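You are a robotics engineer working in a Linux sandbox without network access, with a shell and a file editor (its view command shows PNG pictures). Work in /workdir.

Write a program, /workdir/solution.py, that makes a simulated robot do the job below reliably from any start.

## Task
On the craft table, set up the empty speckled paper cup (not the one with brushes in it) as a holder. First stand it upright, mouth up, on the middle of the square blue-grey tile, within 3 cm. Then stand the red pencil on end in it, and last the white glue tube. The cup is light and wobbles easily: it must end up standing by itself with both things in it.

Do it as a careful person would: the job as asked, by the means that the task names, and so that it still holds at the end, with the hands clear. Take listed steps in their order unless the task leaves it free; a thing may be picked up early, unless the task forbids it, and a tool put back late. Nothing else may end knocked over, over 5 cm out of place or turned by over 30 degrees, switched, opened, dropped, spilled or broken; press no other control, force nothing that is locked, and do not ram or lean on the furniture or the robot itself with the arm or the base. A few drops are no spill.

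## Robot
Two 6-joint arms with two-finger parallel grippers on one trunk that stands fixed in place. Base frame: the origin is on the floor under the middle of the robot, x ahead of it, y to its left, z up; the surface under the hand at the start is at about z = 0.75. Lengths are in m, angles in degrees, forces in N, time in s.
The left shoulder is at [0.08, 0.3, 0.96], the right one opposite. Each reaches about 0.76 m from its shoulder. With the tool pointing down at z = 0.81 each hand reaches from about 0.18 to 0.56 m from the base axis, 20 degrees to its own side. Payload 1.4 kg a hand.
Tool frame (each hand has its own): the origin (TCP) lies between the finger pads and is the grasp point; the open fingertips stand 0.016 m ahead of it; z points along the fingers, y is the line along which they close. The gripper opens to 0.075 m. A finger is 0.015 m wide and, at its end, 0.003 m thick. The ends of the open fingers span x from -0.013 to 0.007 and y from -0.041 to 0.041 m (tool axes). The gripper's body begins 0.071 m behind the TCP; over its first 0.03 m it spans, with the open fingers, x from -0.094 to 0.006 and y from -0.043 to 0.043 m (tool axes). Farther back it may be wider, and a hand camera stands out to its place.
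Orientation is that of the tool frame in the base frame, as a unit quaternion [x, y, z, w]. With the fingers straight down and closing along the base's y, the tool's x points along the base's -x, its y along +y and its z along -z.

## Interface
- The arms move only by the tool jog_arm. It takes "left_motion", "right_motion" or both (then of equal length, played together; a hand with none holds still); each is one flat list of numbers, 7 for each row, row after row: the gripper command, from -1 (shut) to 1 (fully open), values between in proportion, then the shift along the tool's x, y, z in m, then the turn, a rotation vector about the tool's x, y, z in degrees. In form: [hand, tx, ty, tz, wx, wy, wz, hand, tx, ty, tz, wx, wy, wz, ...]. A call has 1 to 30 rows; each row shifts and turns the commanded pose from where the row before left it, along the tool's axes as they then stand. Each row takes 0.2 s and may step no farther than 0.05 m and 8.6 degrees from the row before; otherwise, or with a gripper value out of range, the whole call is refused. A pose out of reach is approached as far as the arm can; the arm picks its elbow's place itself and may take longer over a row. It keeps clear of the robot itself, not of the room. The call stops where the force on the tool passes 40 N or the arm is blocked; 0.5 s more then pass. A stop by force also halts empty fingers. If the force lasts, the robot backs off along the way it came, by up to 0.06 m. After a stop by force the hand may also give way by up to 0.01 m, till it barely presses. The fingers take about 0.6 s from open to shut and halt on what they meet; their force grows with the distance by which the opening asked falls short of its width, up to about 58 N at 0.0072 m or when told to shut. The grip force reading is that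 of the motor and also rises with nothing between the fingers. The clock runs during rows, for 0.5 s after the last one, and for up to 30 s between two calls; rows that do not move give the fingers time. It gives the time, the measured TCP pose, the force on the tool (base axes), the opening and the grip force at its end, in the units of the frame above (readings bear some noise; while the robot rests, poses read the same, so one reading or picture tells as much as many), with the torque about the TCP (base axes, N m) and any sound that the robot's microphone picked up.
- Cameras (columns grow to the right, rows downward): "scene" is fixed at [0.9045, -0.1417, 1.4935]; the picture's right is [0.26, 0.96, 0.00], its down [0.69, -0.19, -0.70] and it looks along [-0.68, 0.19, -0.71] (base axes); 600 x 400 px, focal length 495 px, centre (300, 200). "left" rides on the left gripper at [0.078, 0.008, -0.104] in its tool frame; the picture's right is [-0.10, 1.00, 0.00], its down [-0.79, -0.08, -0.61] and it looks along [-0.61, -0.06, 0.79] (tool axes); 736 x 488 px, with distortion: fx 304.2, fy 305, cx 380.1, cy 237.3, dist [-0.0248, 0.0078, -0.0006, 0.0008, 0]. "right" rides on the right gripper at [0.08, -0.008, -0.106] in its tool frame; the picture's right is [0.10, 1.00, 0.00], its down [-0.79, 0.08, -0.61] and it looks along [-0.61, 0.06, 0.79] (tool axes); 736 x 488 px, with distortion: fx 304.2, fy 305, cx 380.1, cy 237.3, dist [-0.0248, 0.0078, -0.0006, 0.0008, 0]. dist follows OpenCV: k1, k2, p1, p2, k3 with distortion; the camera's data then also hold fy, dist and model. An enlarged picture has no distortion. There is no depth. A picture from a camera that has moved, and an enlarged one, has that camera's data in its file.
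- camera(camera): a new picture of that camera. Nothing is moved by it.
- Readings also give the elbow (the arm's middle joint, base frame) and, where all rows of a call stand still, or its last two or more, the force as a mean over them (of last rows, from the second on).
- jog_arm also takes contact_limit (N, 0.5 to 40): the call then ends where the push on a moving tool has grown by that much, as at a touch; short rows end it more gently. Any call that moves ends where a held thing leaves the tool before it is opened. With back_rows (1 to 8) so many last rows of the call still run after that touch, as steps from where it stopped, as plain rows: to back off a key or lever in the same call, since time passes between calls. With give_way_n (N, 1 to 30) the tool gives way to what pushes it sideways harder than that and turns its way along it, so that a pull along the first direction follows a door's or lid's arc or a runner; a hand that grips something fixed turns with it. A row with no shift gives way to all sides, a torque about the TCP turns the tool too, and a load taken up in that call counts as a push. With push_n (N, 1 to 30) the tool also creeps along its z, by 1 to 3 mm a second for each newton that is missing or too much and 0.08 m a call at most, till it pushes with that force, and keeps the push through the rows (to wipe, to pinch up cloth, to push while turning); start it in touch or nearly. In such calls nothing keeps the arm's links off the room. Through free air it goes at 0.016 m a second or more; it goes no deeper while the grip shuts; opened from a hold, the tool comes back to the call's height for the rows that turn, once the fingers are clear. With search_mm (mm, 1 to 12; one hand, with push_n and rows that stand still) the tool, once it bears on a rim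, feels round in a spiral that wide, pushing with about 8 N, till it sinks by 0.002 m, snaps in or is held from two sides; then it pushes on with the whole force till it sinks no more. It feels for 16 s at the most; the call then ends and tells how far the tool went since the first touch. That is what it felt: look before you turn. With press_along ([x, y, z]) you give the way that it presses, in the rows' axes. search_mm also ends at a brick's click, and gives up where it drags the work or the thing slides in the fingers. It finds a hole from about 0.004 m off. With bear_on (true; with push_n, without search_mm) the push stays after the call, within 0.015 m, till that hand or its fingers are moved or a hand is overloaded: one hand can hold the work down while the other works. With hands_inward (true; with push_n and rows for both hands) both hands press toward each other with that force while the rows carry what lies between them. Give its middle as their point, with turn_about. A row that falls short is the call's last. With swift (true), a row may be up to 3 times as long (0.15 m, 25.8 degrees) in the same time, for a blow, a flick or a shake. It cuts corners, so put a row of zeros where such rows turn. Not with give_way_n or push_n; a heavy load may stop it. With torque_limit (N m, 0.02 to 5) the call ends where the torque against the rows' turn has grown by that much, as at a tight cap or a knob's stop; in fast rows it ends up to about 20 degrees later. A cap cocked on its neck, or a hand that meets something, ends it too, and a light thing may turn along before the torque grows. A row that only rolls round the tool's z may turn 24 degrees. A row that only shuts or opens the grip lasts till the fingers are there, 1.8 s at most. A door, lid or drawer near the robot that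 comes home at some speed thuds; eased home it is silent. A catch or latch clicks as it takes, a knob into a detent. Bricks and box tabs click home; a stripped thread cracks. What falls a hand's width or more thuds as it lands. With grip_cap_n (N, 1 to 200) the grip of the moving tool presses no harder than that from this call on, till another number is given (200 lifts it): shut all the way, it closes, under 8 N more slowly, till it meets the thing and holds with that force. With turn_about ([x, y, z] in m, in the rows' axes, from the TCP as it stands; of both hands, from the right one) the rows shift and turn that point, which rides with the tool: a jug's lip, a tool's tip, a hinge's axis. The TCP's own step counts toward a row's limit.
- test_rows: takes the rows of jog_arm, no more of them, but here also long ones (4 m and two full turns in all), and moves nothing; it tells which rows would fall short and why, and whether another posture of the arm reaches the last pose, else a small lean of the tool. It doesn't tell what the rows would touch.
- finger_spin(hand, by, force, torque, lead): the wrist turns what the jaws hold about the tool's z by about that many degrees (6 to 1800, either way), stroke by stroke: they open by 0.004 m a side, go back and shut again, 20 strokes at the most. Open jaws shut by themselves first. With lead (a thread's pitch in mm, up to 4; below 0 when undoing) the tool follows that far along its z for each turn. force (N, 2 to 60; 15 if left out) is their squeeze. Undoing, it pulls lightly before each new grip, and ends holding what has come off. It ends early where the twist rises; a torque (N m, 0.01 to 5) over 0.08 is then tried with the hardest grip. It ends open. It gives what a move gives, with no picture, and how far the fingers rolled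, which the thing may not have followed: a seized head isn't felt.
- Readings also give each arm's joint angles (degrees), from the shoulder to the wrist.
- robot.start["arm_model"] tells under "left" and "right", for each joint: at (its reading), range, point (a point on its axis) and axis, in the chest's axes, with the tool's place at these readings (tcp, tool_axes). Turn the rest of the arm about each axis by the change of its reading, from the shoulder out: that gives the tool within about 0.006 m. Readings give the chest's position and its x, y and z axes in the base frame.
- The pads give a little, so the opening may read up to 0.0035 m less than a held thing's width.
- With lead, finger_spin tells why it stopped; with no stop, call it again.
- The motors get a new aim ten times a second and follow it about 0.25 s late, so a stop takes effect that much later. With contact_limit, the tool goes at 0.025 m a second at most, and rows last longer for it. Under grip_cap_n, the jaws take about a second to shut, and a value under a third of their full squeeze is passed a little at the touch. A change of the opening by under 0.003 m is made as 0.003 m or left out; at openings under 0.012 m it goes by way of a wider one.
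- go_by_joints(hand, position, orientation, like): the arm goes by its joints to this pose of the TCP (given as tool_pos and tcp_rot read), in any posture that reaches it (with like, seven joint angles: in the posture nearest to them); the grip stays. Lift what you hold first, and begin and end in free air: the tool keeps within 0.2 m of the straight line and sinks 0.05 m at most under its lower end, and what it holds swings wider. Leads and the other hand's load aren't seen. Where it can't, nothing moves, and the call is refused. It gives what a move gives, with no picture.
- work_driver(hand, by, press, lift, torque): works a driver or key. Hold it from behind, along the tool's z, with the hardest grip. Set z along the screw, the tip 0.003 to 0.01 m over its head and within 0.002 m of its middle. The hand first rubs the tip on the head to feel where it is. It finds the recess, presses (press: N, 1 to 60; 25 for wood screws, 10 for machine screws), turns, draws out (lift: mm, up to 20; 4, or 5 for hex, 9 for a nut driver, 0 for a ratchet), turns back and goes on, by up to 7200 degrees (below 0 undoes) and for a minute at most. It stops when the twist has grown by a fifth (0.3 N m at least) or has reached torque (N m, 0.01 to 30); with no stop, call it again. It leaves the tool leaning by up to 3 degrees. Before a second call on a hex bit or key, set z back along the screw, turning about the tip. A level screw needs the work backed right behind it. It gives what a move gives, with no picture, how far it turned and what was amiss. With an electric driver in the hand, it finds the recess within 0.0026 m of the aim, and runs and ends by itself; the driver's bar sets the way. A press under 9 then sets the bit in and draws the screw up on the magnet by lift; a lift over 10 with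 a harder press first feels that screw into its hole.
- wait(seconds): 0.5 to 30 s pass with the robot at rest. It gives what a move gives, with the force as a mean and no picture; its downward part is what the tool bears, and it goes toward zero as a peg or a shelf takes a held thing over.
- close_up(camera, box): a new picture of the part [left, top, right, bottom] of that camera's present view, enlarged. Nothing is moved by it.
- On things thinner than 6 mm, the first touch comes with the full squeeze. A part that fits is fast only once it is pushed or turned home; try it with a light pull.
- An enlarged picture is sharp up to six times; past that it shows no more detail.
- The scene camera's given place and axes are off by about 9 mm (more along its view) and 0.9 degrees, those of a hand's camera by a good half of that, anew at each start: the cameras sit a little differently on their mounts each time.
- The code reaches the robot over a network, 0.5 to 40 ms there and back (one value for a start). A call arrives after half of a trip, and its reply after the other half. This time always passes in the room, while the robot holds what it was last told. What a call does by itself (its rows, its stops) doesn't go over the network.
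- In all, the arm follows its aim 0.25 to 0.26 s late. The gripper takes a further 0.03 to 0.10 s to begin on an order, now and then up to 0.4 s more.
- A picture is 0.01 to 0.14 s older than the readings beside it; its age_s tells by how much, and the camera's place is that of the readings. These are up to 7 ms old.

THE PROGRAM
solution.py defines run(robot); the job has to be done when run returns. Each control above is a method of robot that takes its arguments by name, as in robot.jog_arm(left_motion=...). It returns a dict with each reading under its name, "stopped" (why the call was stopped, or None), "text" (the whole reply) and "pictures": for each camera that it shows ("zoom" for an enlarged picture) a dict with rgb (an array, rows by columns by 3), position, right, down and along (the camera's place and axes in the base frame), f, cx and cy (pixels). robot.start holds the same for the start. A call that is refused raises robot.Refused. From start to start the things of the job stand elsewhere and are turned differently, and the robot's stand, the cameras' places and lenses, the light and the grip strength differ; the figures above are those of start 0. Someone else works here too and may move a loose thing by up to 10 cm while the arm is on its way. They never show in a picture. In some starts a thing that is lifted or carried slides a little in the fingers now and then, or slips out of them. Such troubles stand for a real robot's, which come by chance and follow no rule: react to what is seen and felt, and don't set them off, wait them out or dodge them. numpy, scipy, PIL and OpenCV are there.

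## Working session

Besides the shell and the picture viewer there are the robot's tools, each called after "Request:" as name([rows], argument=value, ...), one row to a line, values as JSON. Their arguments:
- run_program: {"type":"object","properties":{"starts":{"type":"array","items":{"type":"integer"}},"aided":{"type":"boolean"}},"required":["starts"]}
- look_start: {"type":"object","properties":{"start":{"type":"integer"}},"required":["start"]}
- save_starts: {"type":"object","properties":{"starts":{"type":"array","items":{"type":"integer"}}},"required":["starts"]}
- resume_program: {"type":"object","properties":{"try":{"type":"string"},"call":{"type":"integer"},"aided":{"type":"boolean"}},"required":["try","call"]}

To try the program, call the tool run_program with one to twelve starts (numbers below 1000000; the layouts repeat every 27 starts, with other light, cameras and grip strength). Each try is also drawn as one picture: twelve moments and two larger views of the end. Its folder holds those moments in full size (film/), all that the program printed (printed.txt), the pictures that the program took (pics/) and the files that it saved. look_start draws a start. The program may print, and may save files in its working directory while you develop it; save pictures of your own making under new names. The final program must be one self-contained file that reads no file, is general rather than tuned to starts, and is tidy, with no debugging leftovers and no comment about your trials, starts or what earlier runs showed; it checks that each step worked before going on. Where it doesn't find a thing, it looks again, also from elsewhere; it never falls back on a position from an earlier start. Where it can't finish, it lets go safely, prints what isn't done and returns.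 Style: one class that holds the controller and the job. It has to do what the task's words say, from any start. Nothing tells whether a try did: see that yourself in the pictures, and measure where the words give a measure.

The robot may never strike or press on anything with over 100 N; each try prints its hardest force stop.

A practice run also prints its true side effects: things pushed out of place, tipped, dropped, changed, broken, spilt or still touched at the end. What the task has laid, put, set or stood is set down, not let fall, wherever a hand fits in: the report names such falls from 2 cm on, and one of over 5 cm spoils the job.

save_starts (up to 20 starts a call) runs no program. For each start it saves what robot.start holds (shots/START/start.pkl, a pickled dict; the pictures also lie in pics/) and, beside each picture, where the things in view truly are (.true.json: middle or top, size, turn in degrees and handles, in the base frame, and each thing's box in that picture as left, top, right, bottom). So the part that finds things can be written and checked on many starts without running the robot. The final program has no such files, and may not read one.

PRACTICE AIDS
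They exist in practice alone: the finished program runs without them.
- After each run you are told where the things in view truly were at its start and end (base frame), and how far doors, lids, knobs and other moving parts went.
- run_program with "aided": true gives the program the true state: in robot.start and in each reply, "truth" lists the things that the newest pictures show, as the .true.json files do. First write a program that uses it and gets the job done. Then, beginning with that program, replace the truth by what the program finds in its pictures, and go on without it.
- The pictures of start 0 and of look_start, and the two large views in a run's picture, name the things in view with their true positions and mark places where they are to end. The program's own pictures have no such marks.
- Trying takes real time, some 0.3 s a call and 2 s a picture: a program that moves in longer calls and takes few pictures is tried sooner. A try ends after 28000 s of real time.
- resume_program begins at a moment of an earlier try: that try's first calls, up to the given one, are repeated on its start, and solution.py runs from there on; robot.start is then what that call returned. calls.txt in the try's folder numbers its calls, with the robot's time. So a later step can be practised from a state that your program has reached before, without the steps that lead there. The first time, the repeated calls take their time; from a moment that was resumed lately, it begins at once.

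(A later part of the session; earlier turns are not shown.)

```bash
cd /workdir; cat dev/p1.py
```

```text
"""Stand the speckled paper cup on the tile, then the pencil and the glue tube in the cup.

The arms and cameras are first calibrated on the tile. Things are found by laying their known shapes over the
pictures. Before each step, and at the end, the robot looks at the cup to see how far the job is done.

Poses are 4 x 4 matrices, lengths metres, angles degrees (rotation vectors and joints: radians).
"""
from collections import namedtuple
from types import SimpleNamespace

import cv2
import numpy as np
from scipy import ndimage
from scipy.optimize import least_squares
from scipy.spatial.transform import Rotation

X, Y, Z = np.eye(3)
DEGREE = np.pi / 180
HANDS = ("left", "right")
JOINTS = [0, 1, 3, 4, 5, 6]  # those of the seven readings that move
ELBOW, LEAST_BEND = 2, 28  # in a straighter arm the joints' friction reads as a great force

TABLE = 0.75
TILE_SIDE, TILE_THICK = 0.15, 0.006
CUP_FLOOR = 0.009
SAFE_HEIGHT = 0.885  # over all that stands on the table
LIFT = 0.028  # how high a thing is carried where its way is clear
ROUNDS = 14  # tries at the job's steps, in all

OPEN, NARROW = 0.075, 0.014  # the gripper's full opening, and one that hides little from its camera
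PAD = np.array([0.001, 0, 0.011])  # where a thin thing lies between the fingertips
WRIST_RADIUS = 0.045
SAG = np.array([0, 0.7, 0, 3.5, 2.6, 0]) * DEGREE  # each joint's give per metre of the hand's lever
# A finger's edges as (x, thickness, z) in the tool frame: along its back to the tip, then along its flare.
FINGER = np.array([[7, 24, -56], [7, 19, -37], [7, 14, -25], [7, 9, -13], [7, 5, 0], [7, 2.5, 16], [7, 0, 16],
                   [-2, 0, 16], [-12, 0, 9], [-19, 0, 3], [-29, 0, -13], [-39, 0, -28],
                   [-56, 0, -35], [-73, 0, -43], [-90, 0, -50]]) / 1000
TIP = 6  # the fingertip's row in FINGER
# A hand camera's place and rotation vector (degrees) in the tool frame.
MOUNT = {"left": ([0.0797, 0.008, -0.106], [-28.46, -31.41, 91.77]),
         "right": ([0.0797, -0.008, -0.106], [-30.53, -27.73, 81.10])}

# Expected errors: of an arm's six joints, its base, its camera's place and turn; of the scene camera.
ARM_SPREAD = np.r_[np.array([0.3, 0.3, 0.3, 3.5, 2, 2]) * DEGREE, 0.002, 0.002, 0.003,
                   0.005, 0.005, 0.007, np.full(3, 0.5 * DEGREE)]
SCENE_SPREAD = np.r_[0.008, 0.008, 0.015, np.full(3, 0.8 * DEGREE)]
# The views of the tile that an arm is calibrated on: distance, tilt, heading, roll.
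CALIBRATION_VIEWS = [(0.25, 25, 0, 0), (0.17, 15, 15, -80), (0.17, 15, -15, 80), (0.19, 45, 0, 0)]
# Places that cover the table, for the hands to look at when a thing is missing.
SEARCH_PLACES = [(0.45, 0.17), (0.45, -0.17), (0.6, 0.03), (0.33, 0),
                 (0.62, 0.25), (0.62, -0.25), (0.38, 0.38), (0.38, -0.38)]


# ---------------------------------------------------------------- geometry

def unit(vector):
    return vector / (np.linalg.norm(vector, axis=-1, keepdims=True) + 1e-12)


def shift(vector):
    vector = np.asarray(vector, float)
    pose = np.zeros(vector.shape[:-1] + (4, 4)) + np.eye(4)
    pose[..., :3, 3] = vector
    return pose


def turn(vector):
    vector = np.asarray(vector, float)
    pose = np.zeros(vector.shape[:-1] + (4, 4)) + np.eye(4)
    pose[..., :3, :3] = Rotation.from_rotvec(vector.reshape(-1, 3)).as_matrix().reshape(vector.shape + (3,))
    return pose


def about(axis, degrees):
    return turn(np.radians(degrees)[..., None] * axis)


def nudge(six):
    return shift(six[..., :3]) @ turn(six[..., 3:])


def frame(position, axes):
    return shift(position) @ turn(Rotation.from_matrix(np.transpose(axes)).as_rotvec())


def rotation_vector(pose):
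    return Rotation.from_matrix(pose[..., :3, :3].reshape(-1, 3, 3)).as_rotvec().reshape(pose.shape[:-2] + (3,))


def place(pose):
    return pose[..., :3, 3]


def carry(pose, points):
    """Points (n, 3) given in a pose's frame, in the frame outside it."""
    return points @ np.swapaxes(pose[..., :3, :3], -1, -2) + pose[..., None, :3, 3]


def pointing(position, heading, tilt, roll=0.0):
    """The tool pose that leans from straight down toward a heading."""
    return shift(position) @ about(Z, heading) @ about(Y, 180.0 - tilt) @ about(Z, roll)


def heading_of(vector):
    return np.degrees(np.arctan2(vector[..., 1], vector[..., 0]))


def grid(*axes):
    """Every combination of the values, as one flat array for each axis."""
    return [values.ravel().astype(float) for values in np.meshgrid(*axes, indexing="ij")]


def other(hand):
    return HANDS[1 - HANDS.index(hand)]


def outward(hand):
    """The sign of y on the hand's own side."""
    return 1 if hand == "left" else -1


def finger(width, side):
    return (FINGER + Y * width / 2) * [1, side, 1]


def damped_step(rates, miss):
    """The change of the joints, 0.4 radians at most, that best makes up for a miss."""
    change = np.linalg.solve(rates @ np.swapaxes(rates, -1, -2) + 2e-4 * np.eye(6), rates @ miss[..., None])[..., 0]
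    return change / np.maximum(np.abs(change).max(-1, keepdims=True) / 0.4, 1)


def fittest(cost, rows, count):
    costs = np.concatenate([cost(rows[i:i + 1000]) for i in range(0, len(rows), 1000)])
    return rows[costs.argsort()[:count]]


def minimise(cost, seeds, spread, keep=30, rounds=9):
    """The row of numbers with the least cost, and that cost: the best seeds are varied in ever smaller steps."""
    random = np.random.default_rng(0)
    for step in range(rounds):
        best = fittest(cost, seeds, keep)
        variation = random.normal(size=(16 * len(best), len(spread))) * spread * 0.72 ** step
        seeds = np.vstack([best, np.repeat(best, 16, 0) + variation])
    return best[0], cost(best[:1])[0]


# ---------------------------------------------------------------- pictures

def blur(image, sigma):
    return cv2.GaussianBlur(image, (0, 0), sigma)


def ramp(image, none, full):
    return np.clip((image - none) / (full - none), 0, 1)


def read_picture(picture):
    """A view: an undistorted picture as brightness and two colour ratios, which shadows hardly change."""
    fx, fy = picture["f"], picture.get("fy", picture["f"])
    lens = np.array([[fx, 0, picture["cx"]], [0, fy, picture["cy"]], [0, 0, 1.0]])
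    rgb = picture["rgb"]
    if picture.get("dist") is not None:
        rgb = cv2.undistort(rgb, lens, np.array(picture["dist"], float))
    log = np.log(blur(rgb.astype(np.float32), 0.8) + 12)
    return SimpleNamespace(lens=lens, rgb=rgb, light=log.mean(2), red=log[..., 0] - log[..., 1],
                           blue=blur(log[..., 2] - log[..., 0], 0.7))


def balance(view):
    """Measure a view's brightness and colours from those of the cloth, the commonest bright thing in it."""
    seen = view.hidden == 0
    cloth = seen & (view.light > np.percentile(view.light[seen], 60))
    for image in (view.light, view.red, view.blue):
        image -= np.median(image[cloth])


def add_texture(view):
    """Give a view its maps of fine detail and of edges (each edge's strength and doubled direction)."""
    view.detail = np.sqrt(blur((blur(view.light, 0.6) - blur(view.light, 2.0)) ** 2, 1.5))
    slopes = np.array([np.gradient(image) for image in (view.light, view.red, view.blue)])
    slopes = slopes[:, 1] + 1j * slopes[:, 0]
    power = (np.abs(slopes) ** 2).sum(0)
    edges = (slopes ** 2).sum(0) / (0.6 * power + 0.9 * blur(power, 2.5) + 0.015 ** 2)
    view.edges = np.dstack([edges.real, edges.imag]).astype(np.float32)


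def redness(view):
    return ramp(view.red, 0.12, 0.4) * ramp(view.red + view.blue, -0.4, -0.2)


def tube_print(view):
    """Fine print on white, or the lettering on the blue label of the tube's other face, which counts for more."""
    white = ramp(np.abs(view.red), 0.16, 0.08) * ramp(np.abs(view.blue - 0.04), 0.24, 0.14)
    blue = ramp(np.abs(view.red + 0.6 * view.blue), 0.16, 0.08) * 1.5 * ramp(view.blue, 0.08, 0.25)
    printed = np.maximum(white * ramp(view.detail, 0.006, 0.016), blue * ramp(view.detail, 0.02, 0.04))
    return printed * ramp(view.light, -1.5, -0.9)


def speckled_cream(view):
    """Specks, unlike edges, have contrast in every direction."""
    cream = ramp(np.abs(view.blue + 0.15), 0.35, 0.22) * ramp(np.abs(view.red), 0.2, 0.1) * ramp(view.light, -1.2, -0.7)
    slopes = np.gradient(view.light)
    xx, yy, xy = (blur(slopes[i] * slopes[j], 3) for i, j in ((0, 0), (1, 1), (0, 1)))
    specks = np.sqrt(np.maximum(xx + yy - np.hypot(xx - yy, 2 * xy), 0))
    return ramp(specks, 0.006, 0.016) * blur(cream, 3)


def project(lens, eye, points):
    seen = (points - place(eye)) @ eye[:3, :3]
    return seen[..., :2] / np.maximum(seen[..., 2:], 1e-3) * lens.diagonal()[:2] + lens[:2, 2]


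def pixels_of(view, points):
    return project(view.lens, view.eye, points)


def sample(image, pixels):
    """The image's values at the pixels; NaN outside it."""
    count = pixels.size // 2
    rows = np.resize(pixels.astype(np.float32), (count // 256 + 1, 256, 2))
    values = cv2.remap(image, rows, None, cv2.INTER_LINEAR, borderValue=(np.nan,) * 4)
    return values.reshape(-1, *image.shape[2:])[:count].reshape(pixels.shape[:-1] + image.shape[2:])


def from_above(view, image, xs, ys, z):
    """The image laid out on a level plane; NaN where the camera does not see it."""
    points = np.stack(np.meshgrid(xs, ys, [z], indexing="ij"), -1)[:, :, 0]
    return sample(image + view.hidden, pixels_of(view, points))


def gripper_mask(view, mount, width, margin):
    """The pixels of a hand's view that its own gripper covers, with a margin."""
    corners = ((0.007, -0.06), (0.007, 0.06), (-0.09, 0.06), (-0.09, -0.06))
    palm = project(view.lens, mount, np.array([[x, y, -0.05] for x, y in corners]))
    own = np.zeros(view.light.shape, np.uint8)
    for part in [project(view.lens, mount, finger(width, side)) for side in (-1, 1)] + [palm]:
        cv2.fillPoly(own, [part.astype(np.int32)], 1)
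    own[int(palm[:2, 1].max()):] = 1
    return cv2.distanceTransform(1 - own, cv2.DIST_L2, 3) < margin


def fingertip_pixels(views, mount):
    """Where a hand's camera sees its two open fingertips."""
    light, lens, tips = np.mean([view.light for view in views], 0), views[0].lens, []
    for side in (-1, 1):
        outline = project(lens, mount, finger(OPEN, side))
        corner = outline[TIP].round().astype(int) - [20, 10]
        shape = np.ones((8 * 40, 8 * 40), np.float32)
        cv2.fillPoly(shape, [((outline - corner + 0.5) * 8).astype(np.int32)], 0)
        shape = blur(cv2.resize(shape, (40, 40), interpolation=cv2.INTER_AREA), 1.0)
        window = light[corner[1] - 32:corner[1] + 72, corner[0] - 32:corner[0] + 72]
        match = sum(cv2.matchTemplate(np.gradient(window, axis=axis), np.gradient(shape, axis=axis), cv2.TM_CCORR)
                    for axis in (0, 1))
        best = cv2.minMaxLoc(cv2.resize(match, None, fx=8, fy=8, interpolation=cv2.INTER_CUBIC))[3]
        tips.append(outline[TIP] + (np.array(best) + 0.5) / 8 - 0.5 - 32)
    return np.array(tips)


def distance_from(view, points):
    """How far (pixels) each pixel is from the patch that the points cover."""
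    outside = np.ones(view.light.shape, np.uint8)
    cv2.fillConvexPoly(outside, cv2.convexHull(pixels_of(view, points).clip(-999, 1999).astype(np.int32)), 0)
    return cv2.distanceTransform(outside, cv2.DIST_L2, 3)


def bare_cloth(view, thing_points, tile_points):
    """How far (pixels) each pixel is from anything but a thing, the cloth that it lies on, and the tile."""
    seen = view.hidden == 0
    grain = np.percentile(view.detail[seen & (np.abs(view.light) < 0.15)], 35) * np.exp(-0.7 * view.light.clip(-0.8, 0))
    nearby = cv2.dilate(view.detail, np.ones((11, 11), np.uint8))
    smooth = view.detail < np.maximum(np.maximum(0.006, 1.9 * grain), 0.25 * nearby)
    neutral = seen & (np.hypot(view.red, view.blue / 1.5) < 0.13)
    plain = np.uint8(neutral & smooth & (view.light > -0.8))
    plain = cv2.morphologyEx(plain, cv2.MORPH_OPEN, np.ones((5, 5), np.uint8))
    count, labels = cv2.connectedComponents(plain, connectivity=4)
    from_thing = distance_from(view, thing_points)
    around = np.bincount(labels[(from_thing > 14) & (from_thing < 24) & (plain > 0)], minlength=count)
    beside = np.minimum(from_thing, distance_from(view, tile_points))
    plain = (around > 0.12 * around.sum())[labels] | neutral & (beside < 18) | (beside < 6)
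    _, labels, stats, _ = cv2.connectedComponentsWithStats(np.uint8(~plain))
    spot = stats[labels, cv2.CC_STAT_AREA] < 60
    return cv2.distanceTransform(np.uint8(seen & (plain | spot)), cv2.DIST_L2, 3)


def crowding(maps, points, margin):
    """From 0 to 1 for each point: 0 if some view shows bare cloth behind it and for the margin around it."""
    room = np.zeros(points.shape[:-1])
    for lens, eye, bare in maps:
        depth = (points - place(eye)) @ eye[:3, 2]
        room = np.fmax(room, sample(bare, project(lens, eye, points)) * depth / lens[0, 0])
    return np.maximum(1 - room / margin, 0) * np.interp(points[..., 2] - TABLE, [0.075, 0.11], [1, 0])


# ---------------------------------------------------------------- the tile

def level(pose):
    """A tile's pose, laid flat on the table."""
    return shift([*place(pose)[:2], TABLE + TILE_THICK]) @ about(Z, heading_of(pose[:3, 0]))


def tile_outline():
    """Points round the tile's top with their tangents and outward directions, in its own frame."""
    angle, along = grid(np.arange(4) * 90, np.linspace(-0.068, 0.068, 24))
    out, tangent = about(Z, angle)[:, :3, 0], about(Z, angle)[:, :3, 1]
    return out * TILE_SIDE / 2 + tangent * along[:, None], tangent, out


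def search_tile(view, xs, ys, z):
    """The likeliest pose of a blue square at that height, with a score up to 1."""
    blue, light = (from_above(view, image, xs, ys, z) for image in (view.blue, view.light))
    cloth = light >= np.nanmedian(light)
    blue = np.clip((blue - np.median(blue[cloth])) / 0.12, 0, 1) * (light > np.median(light[cloth]) - 1)
    ticks = np.arange(-41, 42) * (xs[1] - xs[0])
    around = np.stack(np.meshgrid(ticks, ticks, indexing="ij"), -1)
    scores = []
    for yaw in range(0, 90, 3):
        out = np.abs(around @ about(Z, yaw)[:2, :2]).max(-1) - TILE_SIDE / 2
        inner, outer = (out > -0.018) & (out < 0), (out > 0.002) & (out < 0.014)
        scores.append(cv2.filter2D(np.nan_to_num(blue), -1, inner / inner.sum() - outer / outer.sum(),
                                   borderType=cv2.BORDER_CONSTANT))
    turned, i, j = np.unravel_index(np.argmax(scores), np.shape(scores))
    return shift([xs[i], ys[j], z]) @ about(Z, 3 * turned), np.max(scores)


def edge_strength(view, points, pixels, normal):
    """How much each pixel looks like the edge of the tile's top; its side may show below that."""
    side = (pixels_of(view, points - Z * TILE_THICK) - pixels_of(view, points))[:, None]
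    side = np.maximum((side * normal).sum(-1, keepdims=True), 0)
    beyond = sample(view.blue, pixels + (side + 1.2) * normal)
    blue = sample(view.blue, pixels - 1.2 * normal) - beyond
< truncated lines 331-358 >
...ead, reaches=(6, 3, 2)):
    """Move the tile's pose, about as far as the spread allows in its own axes, till its outline lies on the edges."""
    change = np.zeros(6)

    def misses(change):
        return edge_misses(edges, view.eye, pose @ nudge(change * spread))

    for reach in reaches:
        edges = tile_edges(view, pose @ nudge(change * spread), reach)
        change = least_squares(lambda change: np.r_[misses(change) * 5 / reach, change], change, loss="cauchy").x
    hits = (np.abs(misses(change)) < 1.2).sum()
    return SimpleNamespace(pose=pose @ nudge(change * spread), edges=edges, hits=hits, share=hits / max(edges.seen, 1))


# ---------------------------------------------------------------- the things

# The gripper's opening and squeeze for taking a thing, and between which widths it reads while it holds the thing.
Jaws = namedtuple("Jaws", "opening squeeze least most")
# How to take a thing from its pose; with a spot, it is only laid down there.
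Plan = namedtuple("Plan", "cost hand pose hold jaws spot")

# A thing's frame has its origin at the foot and z along the axis.
#   shape: rows of height and the two half-widths; rest: the height of its middle and its slope when it lies
#   jaws, heights, leans: how and where it is gripped for standing it up; moving_jaws, middles: for moving it
#   lean, foot: how it is to lean in the cup, and how far its foot is then ahead of the cup's axis
#   colour: a view's map of it; coloured, across: where on the thing that shows
#   rings: edges across it (height, reach round it, count); weights: of edges and of colour on, beside and beyond it
#   enough: the likeness from which it counts as seen
CUP = SimpleNamespace(
    name="paper cup", length=0.113, shape=np.array([[0, 30, 30], [113, 41, 41]]) / 1000, rest=(0.035, -6.0),
    jaws=Jaws(0.032, 12, 0.002, 0.013), moving_jaws=Jaws(OPEN, 6, 0.05, 0.072), middles=(0.018,),
    colour=speckled_cream, coloured=(0.025, 0.095), across=(-0.6, -0.2, 0.2, 0.6),
    rings=((0, 0.7, 6), (0.113, 1.94, 32)), weights=(0.7, 0.3, -0.15, 0), enough=0.42)
PENCIL = SimpleNamespace(
    name="pencil", length=0.172, shape=np.array([[0, 3.6, 3.6], [172, 3.6, 3.6]]) / 1000, rest=(0.0036, 0.0),
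    jaws=Jaws(0.028, 20, 0.004, 0.011), moving_jaws=Jaws(0.028, 20, 0.004, 0.011),
    heights=(0.125, 0.137), leans=(12, 4, -4), middles=(0.05, 0.068, 0.086), lean=14, foot=0.003,
    colour=redness, coloured=(0.0195, 0.1525), across=(0,),
    rings=((0, 0, 0),), weights=(0.25, 0.75, -0.6, -0.15), enough=0.65)
TUBE = SimpleNamespace(
    name="glue tube", length=0.12, shape=np.array([[0, 1, 12], [94, 8.5, 8.5], [98, 4.8, 4.8], [120, 3, 3]]) / 1000,
    rest=(0.006, -4.0), jaws=Jaws(0.034, 20, 0.012, 0.026), moving_jaws=Jaws(0.034, 20, 0.012, 0.026),
    heights=(0.087,), leans=(22, 16, 10), middles=(0.047, 0.058), lean=24, foot=-0.013,
    colour=tube_print, coloured=(0.004, 0.116), across=(-0.25, 0.25),
    rings=((0, 0.4, 4), (0.093, 0.4, 4), (0.035, 0.2, 2), (0.05, 0.2, 2), (0.065, 0.2, 2)),
    weights=(0.65, 0.35, -0.2, -0.05), enough=0.45)


def radius(thing, z, column=2):
    return np.interp(z, thing.shape[:, 0], thing.shape[:, column])


def skin(thing, rings=9, around=8):
    """Points on a thing's surface, in its frame."""
    z, angle = grid(np.linspace(0, thing.length, rings), np.arange(around) * 2 * np.pi / around)
    return np.c_[radius(thing, z, 1) * np.cos(angle), radius(thing, z, 2) * np.sin(angle), z]


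def middle(thing, pose):
    return place(pose) + pose[..., :3, 2] * thing.length / 2


def ends(thing, pose):
    return carry(pose, np.outer([0, thing.length], Z))


def end_for_end(thing):
    return shift(Z * thing.length) @ about(X, 180.0)


def is_upright(pose):
    return pose[2, 2] > 0.7


def lying(thing, x, y, heading):
    """The pose of a thing that lies on the table, x down, with its middle at x, y and its top toward the heading."""
    position = np.stack(np.broadcast_arrays(x, y, TABLE + thing.rest[0]), -1)
    return shift(position) @ about(Z, heading) @ about(Y, 90 + thing.rest[1]) @ shift(-Z * thing.length / 2)


def gap(thing, pose, points):
    """How far points are from a thing; for the cup, from its wall."""
    own = (points - place(pose)) @ pose[:3, :3]
    height = np.clip(own[..., 2], 0, thing.length)
    outside = np.hypot(own[..., 0], own[..., 1]) - radius(thing, height)
    return np.hypot(outside if thing is CUP else np.maximum(outside, 0), own[..., 2] - height)


def rim_hold(side, lean):
    """The tool's pose in the cup's frame when it pinches the wall at the rim."""
    return shift(Y * side[:, None] * 0.038 + Z * (CUP.length - 0.005)) @ about(X, -6 * side) @ about(Y, 90 + lean)


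def cross_hold(height, lean, twist):
    """The tool's pose in a thin thing's frame when it grips it at that height, the fingers leaning toward its foot."""
    return shift(Z * height[:, None]) @ about(Z, twist) @ about(Y, 90 + lean) @ shift(-PAD)


def either_end(thing, holds, awkward):
    return np.concatenate([holds, end_for_end(thing) @ holds]), np.tile(awkward, 2)


def standing_holds(thing):
    """The holds from which a thing can be stood up, with how awkward each is."""
    if thing is CUP:
        side, lean = grid([1, -1], [40, 32, 48])
        return rim_hold(side, lean), np.abs(lean - 40) / 8
    height, lean, twist = grid(thing.heights, thing.leans, [0, -7, 7])
    holds, awkward = cross_hold(height, lean, twist), np.abs(lean - thing.leans[0]) / 6 + np.abs(twist) / 5
    return either_end(thing, holds, awkward) if thing is PENCIL else (holds, awkward)


def moving_holds(thing):
    """The holds that will do for laying a thing down elsewhere, with how awkward each is."""
    if thing is CUP:
        height, lean, roll = grid(thing.middles, [-15, 0, 15], [0, 180])
        return shift(Z * height[:, None]) @ about(Y, 90 + lean) @ about(Z, roll), np.abs(lean) / 30
    height, lean, twist = grid(thing.middles, [-30, -15, 0, 15], [0, -10, 10])
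    awkward = np.abs(lean) / 30 + np.abs(twist) / 6 + np.abs(height - thing.length / 2) * 20
    return either_end(thing, cross_hold(height, lean, twist), awkward)


def surface(thing, eyes, z, part, out=0.0):
    """Points on a thing, or that far out, for eyes in its frame. part: 0 faces the eye, 1 is the outline, 2 behind."""
    flare = (radius(thing, thing.length) - radius(thing, 0)) / thing.length if thing is CUP else 0
    limb = np.arccos(np.clip((radius(thing, 0) + eyes[:, 2:] * flare) / np.hypot(eyes[:, :1], eyes[:, 1:2]), -1, 1))
    angle = np.arctan2(eyes[:, 1:2], eyes[:, :1]) + part * np.pi / 2
    angle += np.arcsin(np.sin(part * np.pi / 2)) * (limb * 2 / np.pi - 1)
    cos, sin, a, b = np.cos(angle), np.sin(angle), radius(thing, z, 1), radius(thing, z, 2)
    size = np.hypot(a * cos, b * sin)
    return np.stack([(a * a / size + out) * cos, (b * b / size + out) * sin, z + 0 * cos], -1)


def likeness(view, thing, shown, sigma, cup=None):
    """A function that rates, up to 1, how well the view, blurred by sigma, shows the thing at each pose.

    A pose loses where less than the share `shown` of the thing is in sight. Given a cup, the thing is inside it.
    """
    image = blur(np.dstack([view.edges, thing.colour(view)]), sigma) + view.hidden[..., None]
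    sides = grid(np.linspace(0.05, 0.95, 10) * thing.length, [-1, 1])
    rings = np.hstack([grid([z], np.linspace(-part, part, count)) for z, part, count in thing.rings])
    z, part = np.hstack([sides, rings])
    along = np.arange(len(z)) < len(sides[0])
    on = *grid(np.linspace(*thing.coloured, 12), thing.across), 0
    beside = *grid(np.linspace(*thing.coloured, 6), [-1, 1]), 0.008
    beyond = *grid(np.repeat(thing.coloured, 2) + [-0.008, -0.004, 0.004, 0.008], [0]), 0

    def seen(points):
        values = sample(image, pixels_of(view, points))
        if cup is not None:
            ray, depth = place(view.eye) - points, cup[2, 3] + CUP.length - points[..., 2:]
            at_mouth = points + ray * depth / ray[..., 2:] - place(cup)
            values[(depth[..., 0] > 0) & (np.hypot(at_mouth[..., 0], at_mouth[..., 1]) > 0.036)] = np.nan
        return values

    def mean(values):
        return np.nansum(values, 1) / np.maximum(np.isfinite(values).sum(1), shown * values.shape[1])

    def score(poses):
        eyes = ((place(view.eye) - place(poses))[:, None] @ poses[:, :3, :3])[:, 0]
        here, ahead = (carry(poses, surface(thing, eyes, z + 0.001 * along * step, part + 0.02 * ~along * step))
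                       for step in (0, 1))
        way = (pixels_of(view, ahead) - pixels_of(view, here)) @ [1, 1j]
        edges = -((seen(here)[..., :2] @ [1, 1j]).conj() * way ** 2).real / (np.abs(way) ** 2 + 1e-9)
        colours = [seen(carry(poses, surface(thing, eyes, *where)))[..., 2] for where in (on, beside, beyond)]
        return np.transpose([mean(values) for values in [edges] + colours]) @ thing.weights

    return score


# ---------------------------------------------------------------- the robot and its job

class CupHolder:
    """Calibrates the arms and cameras on the tile, then does the job step by step."""

    def __init__(self, robot):
        self.robot, self.reading = robot, robot.start
        self.arms = {hand: self.read_arm(robot.start["arm_model"][hand]) for hand in HANDS}
        self.errors = {"left": np.zeros(15), "right": np.zeros(15), "scene": np.zeros(6)}
        self.calibrated = False
        self.random = np.random.default_rng(0)  # so that no search looks from the same places as the last
        self.opening = dict.fromkeys(HANDS, OPEN)
        self.tile = self.cup = None  # their poses
        self.held = None  # the hand, its thing and jaws, where that was taken from, and the tool's pose in its frame
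        self.inside = {}  # the things in the cup with their poses, by name
        self.handled = set()  # the names of the things that have been gripped
        self.done = []  # the names of the things last seen in their places
        self.shots = []  # the hands' latest pictures, newest first

    # ------------------------------------------------------------ kinematics

    def read_arm(self, model):
        chest, limits = shift(self.reading["chest position"]), np.add(model["range"], [4, -4])[JOINTS]
        limits[ELBOW, 0] = LEAST_BEND
        return SimpleNamespace(
            home=np.radians(model["at"])[JOINTS], limits=np.radians(limits).T,
            points=carry(chest, np.array(model["point"])[JOINTS]), axes=unit(np.array(model["axis"])[JOINTS]),
            tool=chest @ frame(model["tcp"], model["tool_axes"]))

    def joints(self, hand):
        return np.radians(self.reading[hand + "_joint angles"])[JOINTS]

    def width(self, hand):
        return self.reading[hand + "_width"]

    def chain(self, hand, joints):
        """The tool's pose as the motors read it, and each joint's point and axis."""
        arm, link, points, axes = self.arms[hand], shift(np.zeros(joints.shape[:-1] + (3,))), [], []
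        for i, (point, axis) in enumerate(zip(arm.points, arm.axes)):
            points.append(link[..., :3, :3] @ point + place(link))
            axes.append(link[..., :3, :3] @ axis)
            link = link @ shift(point) @ turn(axis * (joints - arm.home)[..., i, None]) @ shift(-point)
        return link @ arm.tool, np.stack(points, -2), np.stack(axes, -2)

    def as_read(self, hand, joints=None):
        return self.chain(hand, self.joints(hand) if joints is None else joints)[0]

    def tool(self, hand, joints=None):
        """The tool's true pose: the readings corrected for the joints' offsets and sag."""
        arm, errors = self.arms[hand], self.errors[hand]
        joints = self.joints(hand) if joints is None else joints
        pose, points, axes = self.chain(hand, joints)
        lever = (np.cross(carry(pose, np.array([[-0.044, 0, -0.11]])) - points, -Z) * axes).sum(-1)
        zeroed = place(arm.tool) - place(self.as_read(hand, arm.home + errors[:6] * [0, 0, 0, 1, 1, 1]))
        return shift(zeroed + errors[6:9]) @ self.as_read(hand, joints + errors[:6] + SAG * lever)

    def solve(self, hand, poses, lever=0.2):
        """The joint readings that bring the tool to the poses, and their margin (degrees; below 0 out of reach).

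        For a pose out of reach they are the nearest ones, a turn counting as much as it moves the end of the lever.
        """
        least, most = self.arms[hand].limits
        joints = np.zeros(poses.shape[:-2] + (6,)) + self.arms[hand].home
        for _ in range(24):
            _, points, axes = self.chain(hand, joints)
            now = self.tool(hand, joints)
            miss = np.concatenate([place(poses) - place(now), lever * rotation_vector(poses @ np.linalg.inv(now))], -1)
            rates = np.concatenate([np.cross(axes, place(now)[..., None, :] - points), lever * axes], -1)
            change = damped_step(rates, miss)
            free = ~((joints <= least) & (change < 0) | (joints >= most) & (change > 0))
            joints = np.clip(joints + damped_step(rates * free[..., None], miss), least, most)
        margin = np.minimum(joints - least, most - joints).min(-1) / DEGREE
        return joints, np.where(np.linalg.norm(miss, axis=-1) < 0.001, margin, -1)

    def azimuth(self, hand, point):
        """The heading of the arm when it reaches for a point."""
        return heading_of(point - self.arms[hand].points[0])

    def body(self, hand, opening=None):
        """Points on the fingers, palm and camera, in the tool frame."""
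        fingers = [finger(self.opening[hand] if opening is None else opening, side) for side in (-1, 1)]
        palm = np.transpose(grid(np.linspace(-0.094, 0.006, 5), np.linspace(-0.045, 0.045, 4), [-0.071]))
        back = np.transpose(grid([-0.094, 0.006], [-0.045, 0.045], [-0.11]))
        camera = np.transpose(grid([-0.016, 0.016], [-0.016, 0.016], [-0.016, 0.016])) + MOUNT[hand][0]
        return np.vstack(fingers + [palm, back, camera])

    def wrist(self, hand, joints):
        """The middles of balls that cover the wrist, the motor that juts out from it, and the forearm."""
        pose, points, axes = self.chain(hand, joints)
        column = carry(pose, np.array([[-0.045, 0, -0.125], [-0.045, 0, -0.166]]))
        motor = column[..., 1:, :] + axes[..., 4:5, :] * np.sign(self.arms[hand].axes[4, 0]) * 0.06
        forearm = points[..., 3:4, :] + (points[..., 2:3, :] - points[..., 3:4, :]) * [[0], [0.2], [0.4]]
        return np.concatenate([column, motor, (motor + forearm[..., :1, :]) / 2, forearm], -2)

    def mount(self, hand):
        position, degrees = MOUNT[hand]
        return shift(position) @ nudge(self.errors[hand][9:]) @ turn(np.radians(degrees))

    def eye(self, view):
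        """The true pose of the camera that took a view."""
        if view.camera == "scene":
            return view.given @ nudge(self.errors["scene"])
        return self.tool(view.camera, view.joints) @ self.mount(view.camera)
```

```bash
cd /workdir; cat dev/p2.py
```

```text
    # ------------------------------------------------------------ moving

    def jog(self, hand, poses, **options):
        """Send the hand through poses, which are given as the motors read them. Tells whether it got through."""
        now, rows = self.as_read(hand), []
        for pose in poses:
            step, now = np.linalg.inv(now) @ pose, pose
            rows.append(np.r_[2 * self.opening[hand] / OPEN - 1, place(step), rotation_vector(step) / DEGREE])
        for first in range(0, len(rows), 30):
            motion = {hand + "_motion": np.ravel(rows[first:first + 30]).tolist()}
            self.reading = self.robot.jog_arm(**motion, **options)
            lag = place(poses[:first + 30][-1]) - place(self.as_read(hand))
            if self.reading["stopped"] or np.linalg.norm(lag) > 0.03:
                return False
        return True

    def held_up(self, hand):
        return RuntimeError(f"the {hand} arm did not get where it was sent ({self.reading['stopped'] or 'it lags'})")

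    def line(self, hand, goal, speed):
        """Poses of the tool, as the motors read it, on a straight and gently eased way to a goal."""
        start, (end, margin) = self.joints(hand), self.solve(hand, goal)
        if margin < 0:
            raise RuntimeError(f"the {hand} arm cannot reach the pose it needs")
        first, last = self.as_read(hand, np.array([start, end]))
        length = np.linalg.norm(place(last) - place(first))
        swing = max(np.abs(end - start).max(), np.linalg.norm(rotation_vector(last @ np.linalg.inv(first))))
        rows = int(np.ceil(1.6 * max(length / (0.2 * speed), swing / (5 * DEGREE), 0.6)))
        part = (1 - np.cos(np.pi * np.arange(1, rows + 1) / rows))[:, None] / 2
        poses = self.as_read(hand, start + part * (end - start))
        poses[:, :3, 3] = place(first) + part * (place(last) - place(first))
        return poses

    def miss(self, hand, goal):
        return np.linalg.norm(place(self.tool(hand)) - place(goal))

    def move(self, hand, goal, speed=0.12, within=0.01):
        """Go straight to a pose, and make up for the arm's lag till it is within the given distance."""
        for _ in range(3):
            if not self.jog(hand, self.line(hand, goal, speed)):
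                raise self.held_up(hand)
            if self.miss(hand, goal) < within:
                break

    def lack_of_height(self, hand, poses):
        """How far each pose would have to rise for the hand and its load to pass over all that stands on the table."""
        points = carry(poses, self.body(hand))
        if self.held and self.held.hand == hand:
            load = carry(poses @ np.linalg.inv(self.held.grip), skin(self.held.thing))
            points = np.concatenate([points, load - Z * 0.03], -2)
        safe = SAFE_HEIGHT
        if self.cup is not None:
            distance = np.linalg.norm((points - place(self.cup))[..., :2], axis=-1)
            safe = np.interp(distance, [0.09, 0.12], [safe + (0.07 if self.inside else 0.005), safe])
        return np.maximum((safe - points[..., 2]).max(-1), 0)

    def high_way(self, hand, end, speed):
        """Poses of the tool, as the motors read it, on an eased way to a posture: up, across and down."""
        way = np.linspace(self.joints(hand), end, 16)
        for _ in range(2):
            poses = self.tool(hand, way)
            lack = ndimage.maximum_filter1d(self.lack_of_height(hand, poses), 3)
            way = self.solve(hand, shift(Z * lack[:, None]) @ poses, lever=0.04)[0]
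        way = np.vstack([self.joints(hand), way, end])
        lengths = np.linalg.norm(np.diff(place(self.as_read(hand, way)), axis=0), axis=1)
        swings = np.abs(np.diff(np.c_[way, way[:, 1:4].sum(1)], axis=0)).max(1)
        rows = np.r_[0, np.cumsum(np.maximum(lengths / (0.2 * speed), swings / (4 * DEGREE)) + 1e-6)]
        count = int(rows[-1]) + 4
        pace = np.minimum(np.minimum(np.arange(1, count + 1) / 2, np.arange(count, 0, -1) / 4), 1)
        ticks = np.cumsum(pace) * rows[-1] / pace.sum()
        return self.as_read(hand, np.transpose([np.interp(ticks, rows, joint) for joint in way.T]))

    def travel(self, hand, goal, speed=0.2):
        """Go to a pose over the top of everything."""
        end = self.solve(hand, goal)[0]
        for tries_left in (2, 1, 0):
            if self.jog(hand, self.high_way(hand, end, speed)):
                break
            if self.reading["stopped"] or not tries_left:
                raise self.held_up(hand)
        if self.miss(hand, goal) > 0.008:
            self.move(hand, goal)

    def park(self, hand):
        rest = self.tool(hand, self.arms[hand].home) @ about(Y, -15.0) @ shift(-Z * 0.06)
        if self.miss(hand, rest) > 0.02:
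            try:
                self.travel(hand, rest)
            except RuntimeError:
                self.draw_in(hand, rest)
                self.travel(hand, rest)

    def draw_in(self, hand, rest):
        """Fold an arm that is held up to its resting posture, by its joints and without swinging it round."""
        joints = self.joints(hand)
        joints[1:4] = self.solve(hand, rest)[0][1:4]
        pose, like = self.as_read(hand, joints), np.zeros(7)
        like[JOINTS] = joints / DEGREE
        self.reading = self.robot.go_by_joints(hand=hand, position=place(pose).tolist(), like=like.tolist(),
                                               orientation=Rotation.from_matrix(pose[:3, :3]).as_quat().tolist())

    def park_both(self):
        for hand in sorted(HANDS, key=lambda hand: -self.tool(hand)[2, 3]):
            self.park(hand)

    def grip(self, hand, opening, **options):
        self.opening[hand] = opening
        self.jog(hand, [self.as_read(hand)] * 3, **options)

    def settle(self, hand):
        """Wait till the arm has stopped swinging."""
        for _ in range(5):
            before = self.joints(hand)
            self.reading = self.robot.wait(seconds=0.5)
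            if np.abs(self.joints(hand) - before).max() < 0.15 * DEGREE:
                break

    # ------------------------------------------------------------ looking

    def make_view(self, camera, picture, joints=None, width=None):
        """The view for a picture; for a hand's camera, give the joints' and the gripper's readings as well."""
        view = read_picture(picture)
        view.camera, view.joints = camera, joints
        view.given = frame(picture["position"], [picture[axis] for axis in ("right", "down", "along")])
        covered = view.rgb.max(2) == 0
        if camera in HANDS:
            covered |= gripper_mask(view, self.mount(camera), width, 7 if self.calibrated else 24)
        view.hidden = np.where(covered, np.nan, 0).astype(np.float32)
        view.eye = self.eye(view)
        balance(view)
        add_texture(view)
        return view

    def latest_views(self):
        return (self.make_view(*shot) for shot in self.shots)

    def look(self, camera):
        if camera not in HANDS:
            return self.make_view(camera, self.robot.camera(camera=camera)["pictures"][camera])
        self.settle(camera)
        shot = camera, self.robot.camera(camera=camera)["pictures"][camera], self.joints(camera), self.width(camera)
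        self.shots = [shot] + self.shots[:15]
        return self.make_view(*shot)

    def look_at(self, hand, target, distance, tilt, heading=0.0, roll=0.0):
        """A view of a point from about that far, or from the nearest pose that the arm reaches; None if it cannot."""
        more_tilt, more_distance = grid([0, 8, 16, 24, 32, -8], [0, 0.04, -0.04, 0.08, 0.14])
        poses = pointing(target, self.azimuth(hand, target) + heading, tilt + more_tilt, roll)
        poses = poses @ shift(-Z * (distance + more_distance)[:, None])
        poses = shift(Z * self.lack_of_height(hand, poses)[:, None]) @ poses
        cost = np.abs(more_tilt) / 8 + np.abs(more_distance) / 0.04 + 100 * (self.solve(hand, poses)[1] < 3)
        if cost.min() >= 100:
            return None
        self.travel(hand, poses[cost.argmin()])
        return self.look(hand)

    # ------------------------------------------------------------ calibration

    def sight_tile(self, view, near, reach):
        """The tile as one view shows it, whatever the camera's errors; None if it is not in it."""
        ticks = np.arange(-reach - 0.1, reach + 0.1, 0.003)
        rises, reaches = ((0, 0.025, -0.025), (14, 10, 6, 3, 2)) if view.camera in HANDS else ((0,), (6, 3, 2))
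        fits = []
        for rise in rises:
            pose, score = search_tile(view, near[0] + ticks, near[1] + ticks, TABLE + TILE_THICK + rise)
            if self.tile is not None:
                pose = pose @ about(Z, 90 * np.round((heading_of(self.tile[:3, 0]) - heading_of(pose[:3, 0])) / 90))
            fit = fit_tile(view, pose, np.repeat([0.02, 0.1], 3), reaches)
            if score > 0.3 and fit.hits > 45 and fit.share > 0.7:
                fits.append(fit)
        return max(fits, key=lambda fit: fit.hits, default=None)

    def find_tile(self):
        """Place the tile roughly: by the scene camera, else by the hands' cameras. Gives the scene camera's edges."""
        fit = self.sight_tile(self.look("scene"), np.mean(SEARCH_PLACES, 0), 0.3)
        sightings = [fit.edges] if fit else []
        for x, y in SEARCH_PLACES:
            if fit:
                break
            hand = HANDS[y < 0]
            view = self.look_at(hand, np.array([x, y, TABLE]), 0.25, 20)
            fit = view and self.sight_tile(view, [x, y], 0.2)
            self.park(hand)
        if not fit:
            raise RuntimeError("the tile is nowhere to be seen")
        self.tile = level(fit.pose)
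        return sightings

    def adjust(self, sightings, tips):
        """Find the errors of the arms and cameras that best explain the tile's edges and the fingertips' pixels.

        Tells how far (pixels) the edges are then off in the worst view.
        """
        spread, guess = np.r_[ARM_SPREAD, ARM_SPREAD, SCENE_SPREAD, 0.05, 0.05, 0.2], self.tile
        open_tips = np.array([finger(OPEN, side)[TIP] for side in (-1, 1)])

        def tile_misses(scaled):
            values = scaled * spread
            self.errors = {"left": values[:15], "right": values[15:30], "scene": values[30:36]}
            self.tile = guess @ shift([*values[36:38], 0]) @ turn(Z * values[38])
            return [edge_misses(edges, self.eye(edges.view), self.tile) for edges in sightings]

        def misses(scaled):
            of_tile = np.concatenate(tile_misses(scaled))
            of_tips = [project(lens, self.mount(hand), open_tips) - pixels for hand, (lens, pixels) in tips.items()]
            return np.r_[of_tile / 2, np.ravel(of_tips) * 2, scaled]

        scaled = least_squares(misses, np.zeros(len(spread))).x
        scaled = least_squares(misses, scaled, loss="soft_l1", f_scale=2).x
        return max(np.median(np.abs(part)) for part in tile_misses(scaled))

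    def calibrate(self):
        """Let both hands look at the tile from several sides, and work out the arms' and cameras' errors."""
        self.tile = None
        self.errors = {name: 0 * values for name, values in self.errors.items()}
        sightings, tips = self.find_tile(), {}
        for hand in HANDS[::-1]:
            self.opening[hand] = OPEN
            views = [self.look_at(hand, place(self.tile), distance, tilt, outward(hand) * heading, outward(hand) * roll)
                     for distance, tilt, heading, roll in CALIBRATION_VIEWS]
            self.park(hand)
            views = [view for view in views if view]
            fits = [fit for fit in (self.sight_tile(view, place(self.tile), 0.08) for view in views) if fit]
            if len(fits) < 3:
                raise RuntimeError(f"the {hand} hand did not see the tile well enough")
            sightings += [fit.edges for fit in fits]
            tips[hand] = views[0].lens, fingertip_pixels(views, self.mount(hand))
        if self.adjust(sightings, tips) > 1.5:
            raise RuntimeError("the views of the tile do not agree")
        self.calibrated = True

    def follow_tile(self):
        """Tells whether the tile has been moved, and takes its new pose if so."""
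        view = self.look("scene")
        fit = self.sight_tile(view, place(self.tile), 0.12)
        fit = fit and fit_tile(view, level(fit.pose), np.array([0.02, 0.02, 0, 0, 0, 0.1]))
        moved = bool(fit) and fit.share > 0.7 and np.linalg.norm(place(fit.pose) - place(self.tile)) > 0.01
        if moved:
            self.tile = fit.pose
        return moved
```

```bash
cd /workdir; cat dev/p3.py
```

```text
    # ------------------------------------------------------------ finding

    def over_tile(self, points, margin=0.0):
        return np.abs((points - place(self.tile)) @ self.tile[:3, :2]).max(-1) < TILE_SIDE / 2 + margin

    def resting(self, thing, upright, values):
        """Poses of a thing on the table or the tile, from rows of x, y and heading."""
        x, y, heading = values.T
        poses = shift(np.c_[x, y, 0 * x + TABLE]) if upright else lying(thing, x, y, heading)
        return shift(Z * TILE_THICK * self.over_tile(middle(thing, poses))[:, None]) @ poses

    def locate(self, thing, view, near, reach, upright, shown=0.95):
        """The best pose for a thing that rests within reach of a point, and its likeness."""
        ticks = np.arange(-reach, reach, 0.004)
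        cells = np.transpose(grid(near[0] + ticks, near[1] + ticks, [0]))
        farthest = (2 if thing is CUP else 1.3) * (view.eye[2, 3] - TABLE)
        cells = cells[np.linalg.norm((cells - place(view.eye))[:, :2], axis=1) < farthest]
        if not len(cells):
            return self.resting(thing, upright, np.array([[near[0], near[1], 0]]))[0], 0.0
        colour = blur(thing.colour(view), 560 * radius(thing, 0.05)) + view.hidden
        promise = sample(colour, pixels_of(view, middle(thing, self.resting(thing, upright, cells))))
        cells = cells[np.argsort(-promise)[:5000 if upright else 1500]]
        headings = [0] if upright else np.arange(0, 180, 4) if thing is PENCIL else np.arange(0, 360, 8)

        def cost(sigma):
            score = likeness(view, thing, shown, sigma)
            return lambda values: -score(self.resting(thing, upright, values))

        sharp, seeds = cost(0.8), (cells[:, None] + np.outer(headings, Z)).reshape(-1, 3)
        best, least = minimise(sharp, fittest(cost(2.0), seeds, 300), [0.003, 0.003, 3], keep=60)
        for flip in () if upright else (0, 180):
            seeds = best + Z * flip + np.outer(np.arange(-0.04, 0.04, 0.002), about(Z, best[2])[:3, 0])
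            best, least = min((best, least), minimise(sharp, seeds, [0.002, 0.002, 2]), key=lambda found: found[1])
        return self.resting(thing, upright, best[None])[0], -least

    def locate_from_side(self, pose, view):
        """The best pose for the cup near a given one, and its likeness; the camera's height may be off."""

        def cost(sigma):
            score = likeness(view, CUP, 0.5, sigma)
            return lambda offsets: 0.02 * (offsets[:, 2] / 0.008) ** 2 - score(shift(offsets) @ pose)

        ticks = np.arange(-0.021, 0.022, 0.003)
        seeds = fittest(cost(2.0), np.transpose(grid(ticks, ticks, np.arange(-0.01, 0.011, 0.002))), 300)
        best, least = minimise(cost(0.8), seeds, [0.002, 0.002, 0.0015], keep=60)
        return shift(best) @ pose, -least

    def sight(self, thing, view, near, reach):
        """The best pose for a thing within reach of a point, standing or lying, and its likeness."""
        stances = (True, False) if thing is CUP else (False,)
        found = [self.locate(thing, view, near, reach, upright) for upright in stances]
        return max(found, key=lambda each: each[1])

    def places_to_look(self, thing, near):
        """Where a thing is expected, where the latest views showed it, then all over the table."""
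        if near is not None:
            yield near
        for view in self.latest_views():
            pose, score = self.sight(thing, view, place(view.eye), 0.45)
            if score > thing.enough:
                yield middle(thing, pose)
                break
        for spot in SEARCH_PLACES:
            yield np.r_[spot + self.random.uniform(-0.05, 0.05, 2), TABLE]

    def hands_for(self, thing, point):
        """Both hands, the one on the point's side first; the cup is rather taken with the left."""
        return HANDS if point[1] > (-0.1 if thing is CUP else self.tile[1, 3]) else HANDS[::-1]

    def find_at(self, thing, target):
        """Look from nearby for a thing at a place, following even a faint likeness. Gives what find does, or None."""
        views, likeness_sum = [], 0
        for _ in range(4):
            hand = self.hands_for(thing, target)[0]
            self.park(other(hand))
            self.opening[hand] = NARROW
            roll = 55 * outward(hand) * (-1) ** len(views)
            view = self.look_at(hand, target, 0.21 - 0.02 * len(views), 20 if thing is CUP else 8, 0, roll)
            pose, score = self.sight(thing, view, target, 0.35) if view else (None, 0)
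            if score < 0.85 * thing.enough:
                return None
            agrees = np.linalg.norm(middle(thing, pose) - target) < (0.015 if views else 0.06)
            views, likeness_sum = (views + [view], likeness_sum + score) if agrees else ([], 0)
            if len(views) == 2:
                return (pose, views) if likeness_sum > 2 * thing.enough else None
            target = middle(thing, pose)
        return None

    def find(self, thing, near=None):
        """The pose of a thing, and two views from nearby that agree on it."""
        for target in self.places_to_look(thing, near):
            found = self.find_at(thing, target)
            if found:
                return found
        raise RuntimeError(f"the {thing.name} is nowhere to be seen")

    def find_again(self, thing, pose, view):
        """A thing's pose from a view that may show only a part of it; it has to be about where it was."""
        if thing is CUP:
            found, score = self.locate_from_side(pose, view)
        else:
            found, score = self.locate(thing, view, middle(thing, pose), 0.02, False, shown=0.5)
        if thing is PENCIL and found[:3, 2] @ pose[:3, 2] < 0:
            found = found @ end_for_end(thing)
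        moved = np.linalg.norm(middle(thing, found) - middle(thing, pose))
        if score < 0.75 * thing.enough or moved > 0.016 or found[:3, 2] @ pose[:3, 2] < 0.98:
            raise RuntimeError(f"the {thing.name} is no longer where it was")
        return found

    def measure_grip(self, views):
        """See how the held thing sits in the fingers now. Tells how far its ends have moved."""
        thing, tool, in_tool = self.held.thing, self.tool(self.held.hand), np.linalg.inv(self.held.grip)
        # Its shift and turn at the pads, and its slide along its own axis.
        spread = np.array([0.004, 0.004, 0.004, 0.05, 0.25, 0.05, 0.01 if thing is CUP else 0.04])

        def poses(values):
            return tool @ shift(PAD) @ nudge(values[:, :6]) @ shift(-PAD) @ in_tool @ shift(Z * values[:, 6:])

        def cost(sigma):
            scores = [likeness(view, thing, 0.25 if thing is PENCIL else 0.45, sigma) for view in views if view]
            return lambda values: (0.03 * np.log1p((values / spread) ** 2).sum(1)
                                   - np.mean([score(poses(values)) for score in scores], 0))

        swings, slides = np.arange(-0.9, 0.91, 0.03), np.linspace(-2.5, 2.5, 41) * spread[6]
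        seeds = fittest(cost(2.5), np.transpose(grid([0], [-0.004, 0, 0.004], [0], [0], swings, [0], slides)), 200)
        best = minimise(cost(0.8), seeds, [0.002, 0.002, 0.002, 0.02, 0.02, 0.02, 0.003], keep=50, rounds=11)[0]
        now = poses(best[None])[0]
        self.held.grip = np.linalg.inv(now) @ tool
        return np.linalg.norm(ends(thing, now) - ends(thing, tool @ in_tool), axis=1).max()

    def look_into_cup(self, views):
        """See where the cup is and what stands in it, from the views of it and one more from the other hand."""
        hand = other(views[0].camera)
        self.park(other(hand))
        self.opening[hand] = NARROW
        extra = self.look_at(hand, place(self.cup) + Z * 0.1, 0.16, 12, 0, 70 * outward(hand))
        sighted = []
        for view in filter(None, views + [extra]):
            pose, score = self.locate(CUP, view, place(self.cup), 0.015, True, shown=0.7)
            if score > 0.85 * CUP.enough:
                sighted.append((view, pose))
        if not sighted:
            raise RuntimeError("the paper cup is no longer where it was")
        self.cup = shift(np.mean([place(pose) for _, pose in sighted], 0))
        expected, self.inside = self.inside, {}
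        for thing in (PENCIL, TUBE):
            if thing.name in self.handled:
                pose, score = self.locate_inside(thing, sighted)
                if score > (0.42 if thing.name in expected else 0.5):
                    self.inside[thing.name] = thing, self.cup @ pose

    def locate_inside(self, thing, sighted):
        """The best pose for a thing in the cup, in the cup's frame, and its likeness; sighted: (view, cup's pose)."""

        def poses(values):
            """From rows of: where it meets the floor, where it passes the rim, its twist, whether it is upside down."""
            foot, rim = (xy / np.maximum(np.linalg.norm(xy, axis=1, keepdims=True) / most, 1)
                         for xy, most in ((values[:, :2], 0.026), (values[:, 2:4], 0.039)))
            axis = unit(np.c_[rim - foot, np.full(len(values), CUP.length - CUP_FLOOR)])
            lean = turn(unit(np.cross(Z, axis)) * np.arccos(axis[:, 2:]))
            flip = np.where(values[:, 5, None, None] > 0, end_for_end(thing), np.eye(4))
            return shift(np.c_[foot, np.full(len(values), CUP_FLOOR)]) @ lean @ about(Z, values[:, 4]) @ flip

        def cost(sigma):
            scores = [(likeness(view, thing, 0.5, sigma, cup), cup) for view, cup in sighted]
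            return lambda values: -np.sort([score(cup @ poses(values)) for score, cup in scores], 0)[-2:].mean(0)

        foot, rim = np.arange(-0.024, 0.025, 0.008), np.arange(-0.039, 0.04, 0.006)
        twists, flips = ([0], [0]) if thing is PENCIL else ([0, 60, 120], [0, 1])
        seeds = np.transpose(grid(foot, foot, rim, rim, twists, flips))
        seeds = seeds[(np.hypot(seeds[:, 0], seeds[:, 1]) < 0.028) & (np.hypot(seeds[:, 2], seeds[:, 3]) < 0.042)]
        best, least = minimise(cost(0.8), fittest(cost(2.5), seeds, 300), [0.004, 0.004, 0.003, 0.003, 20, 0], keep=50)
        return poses(best[None])[0], -least
```

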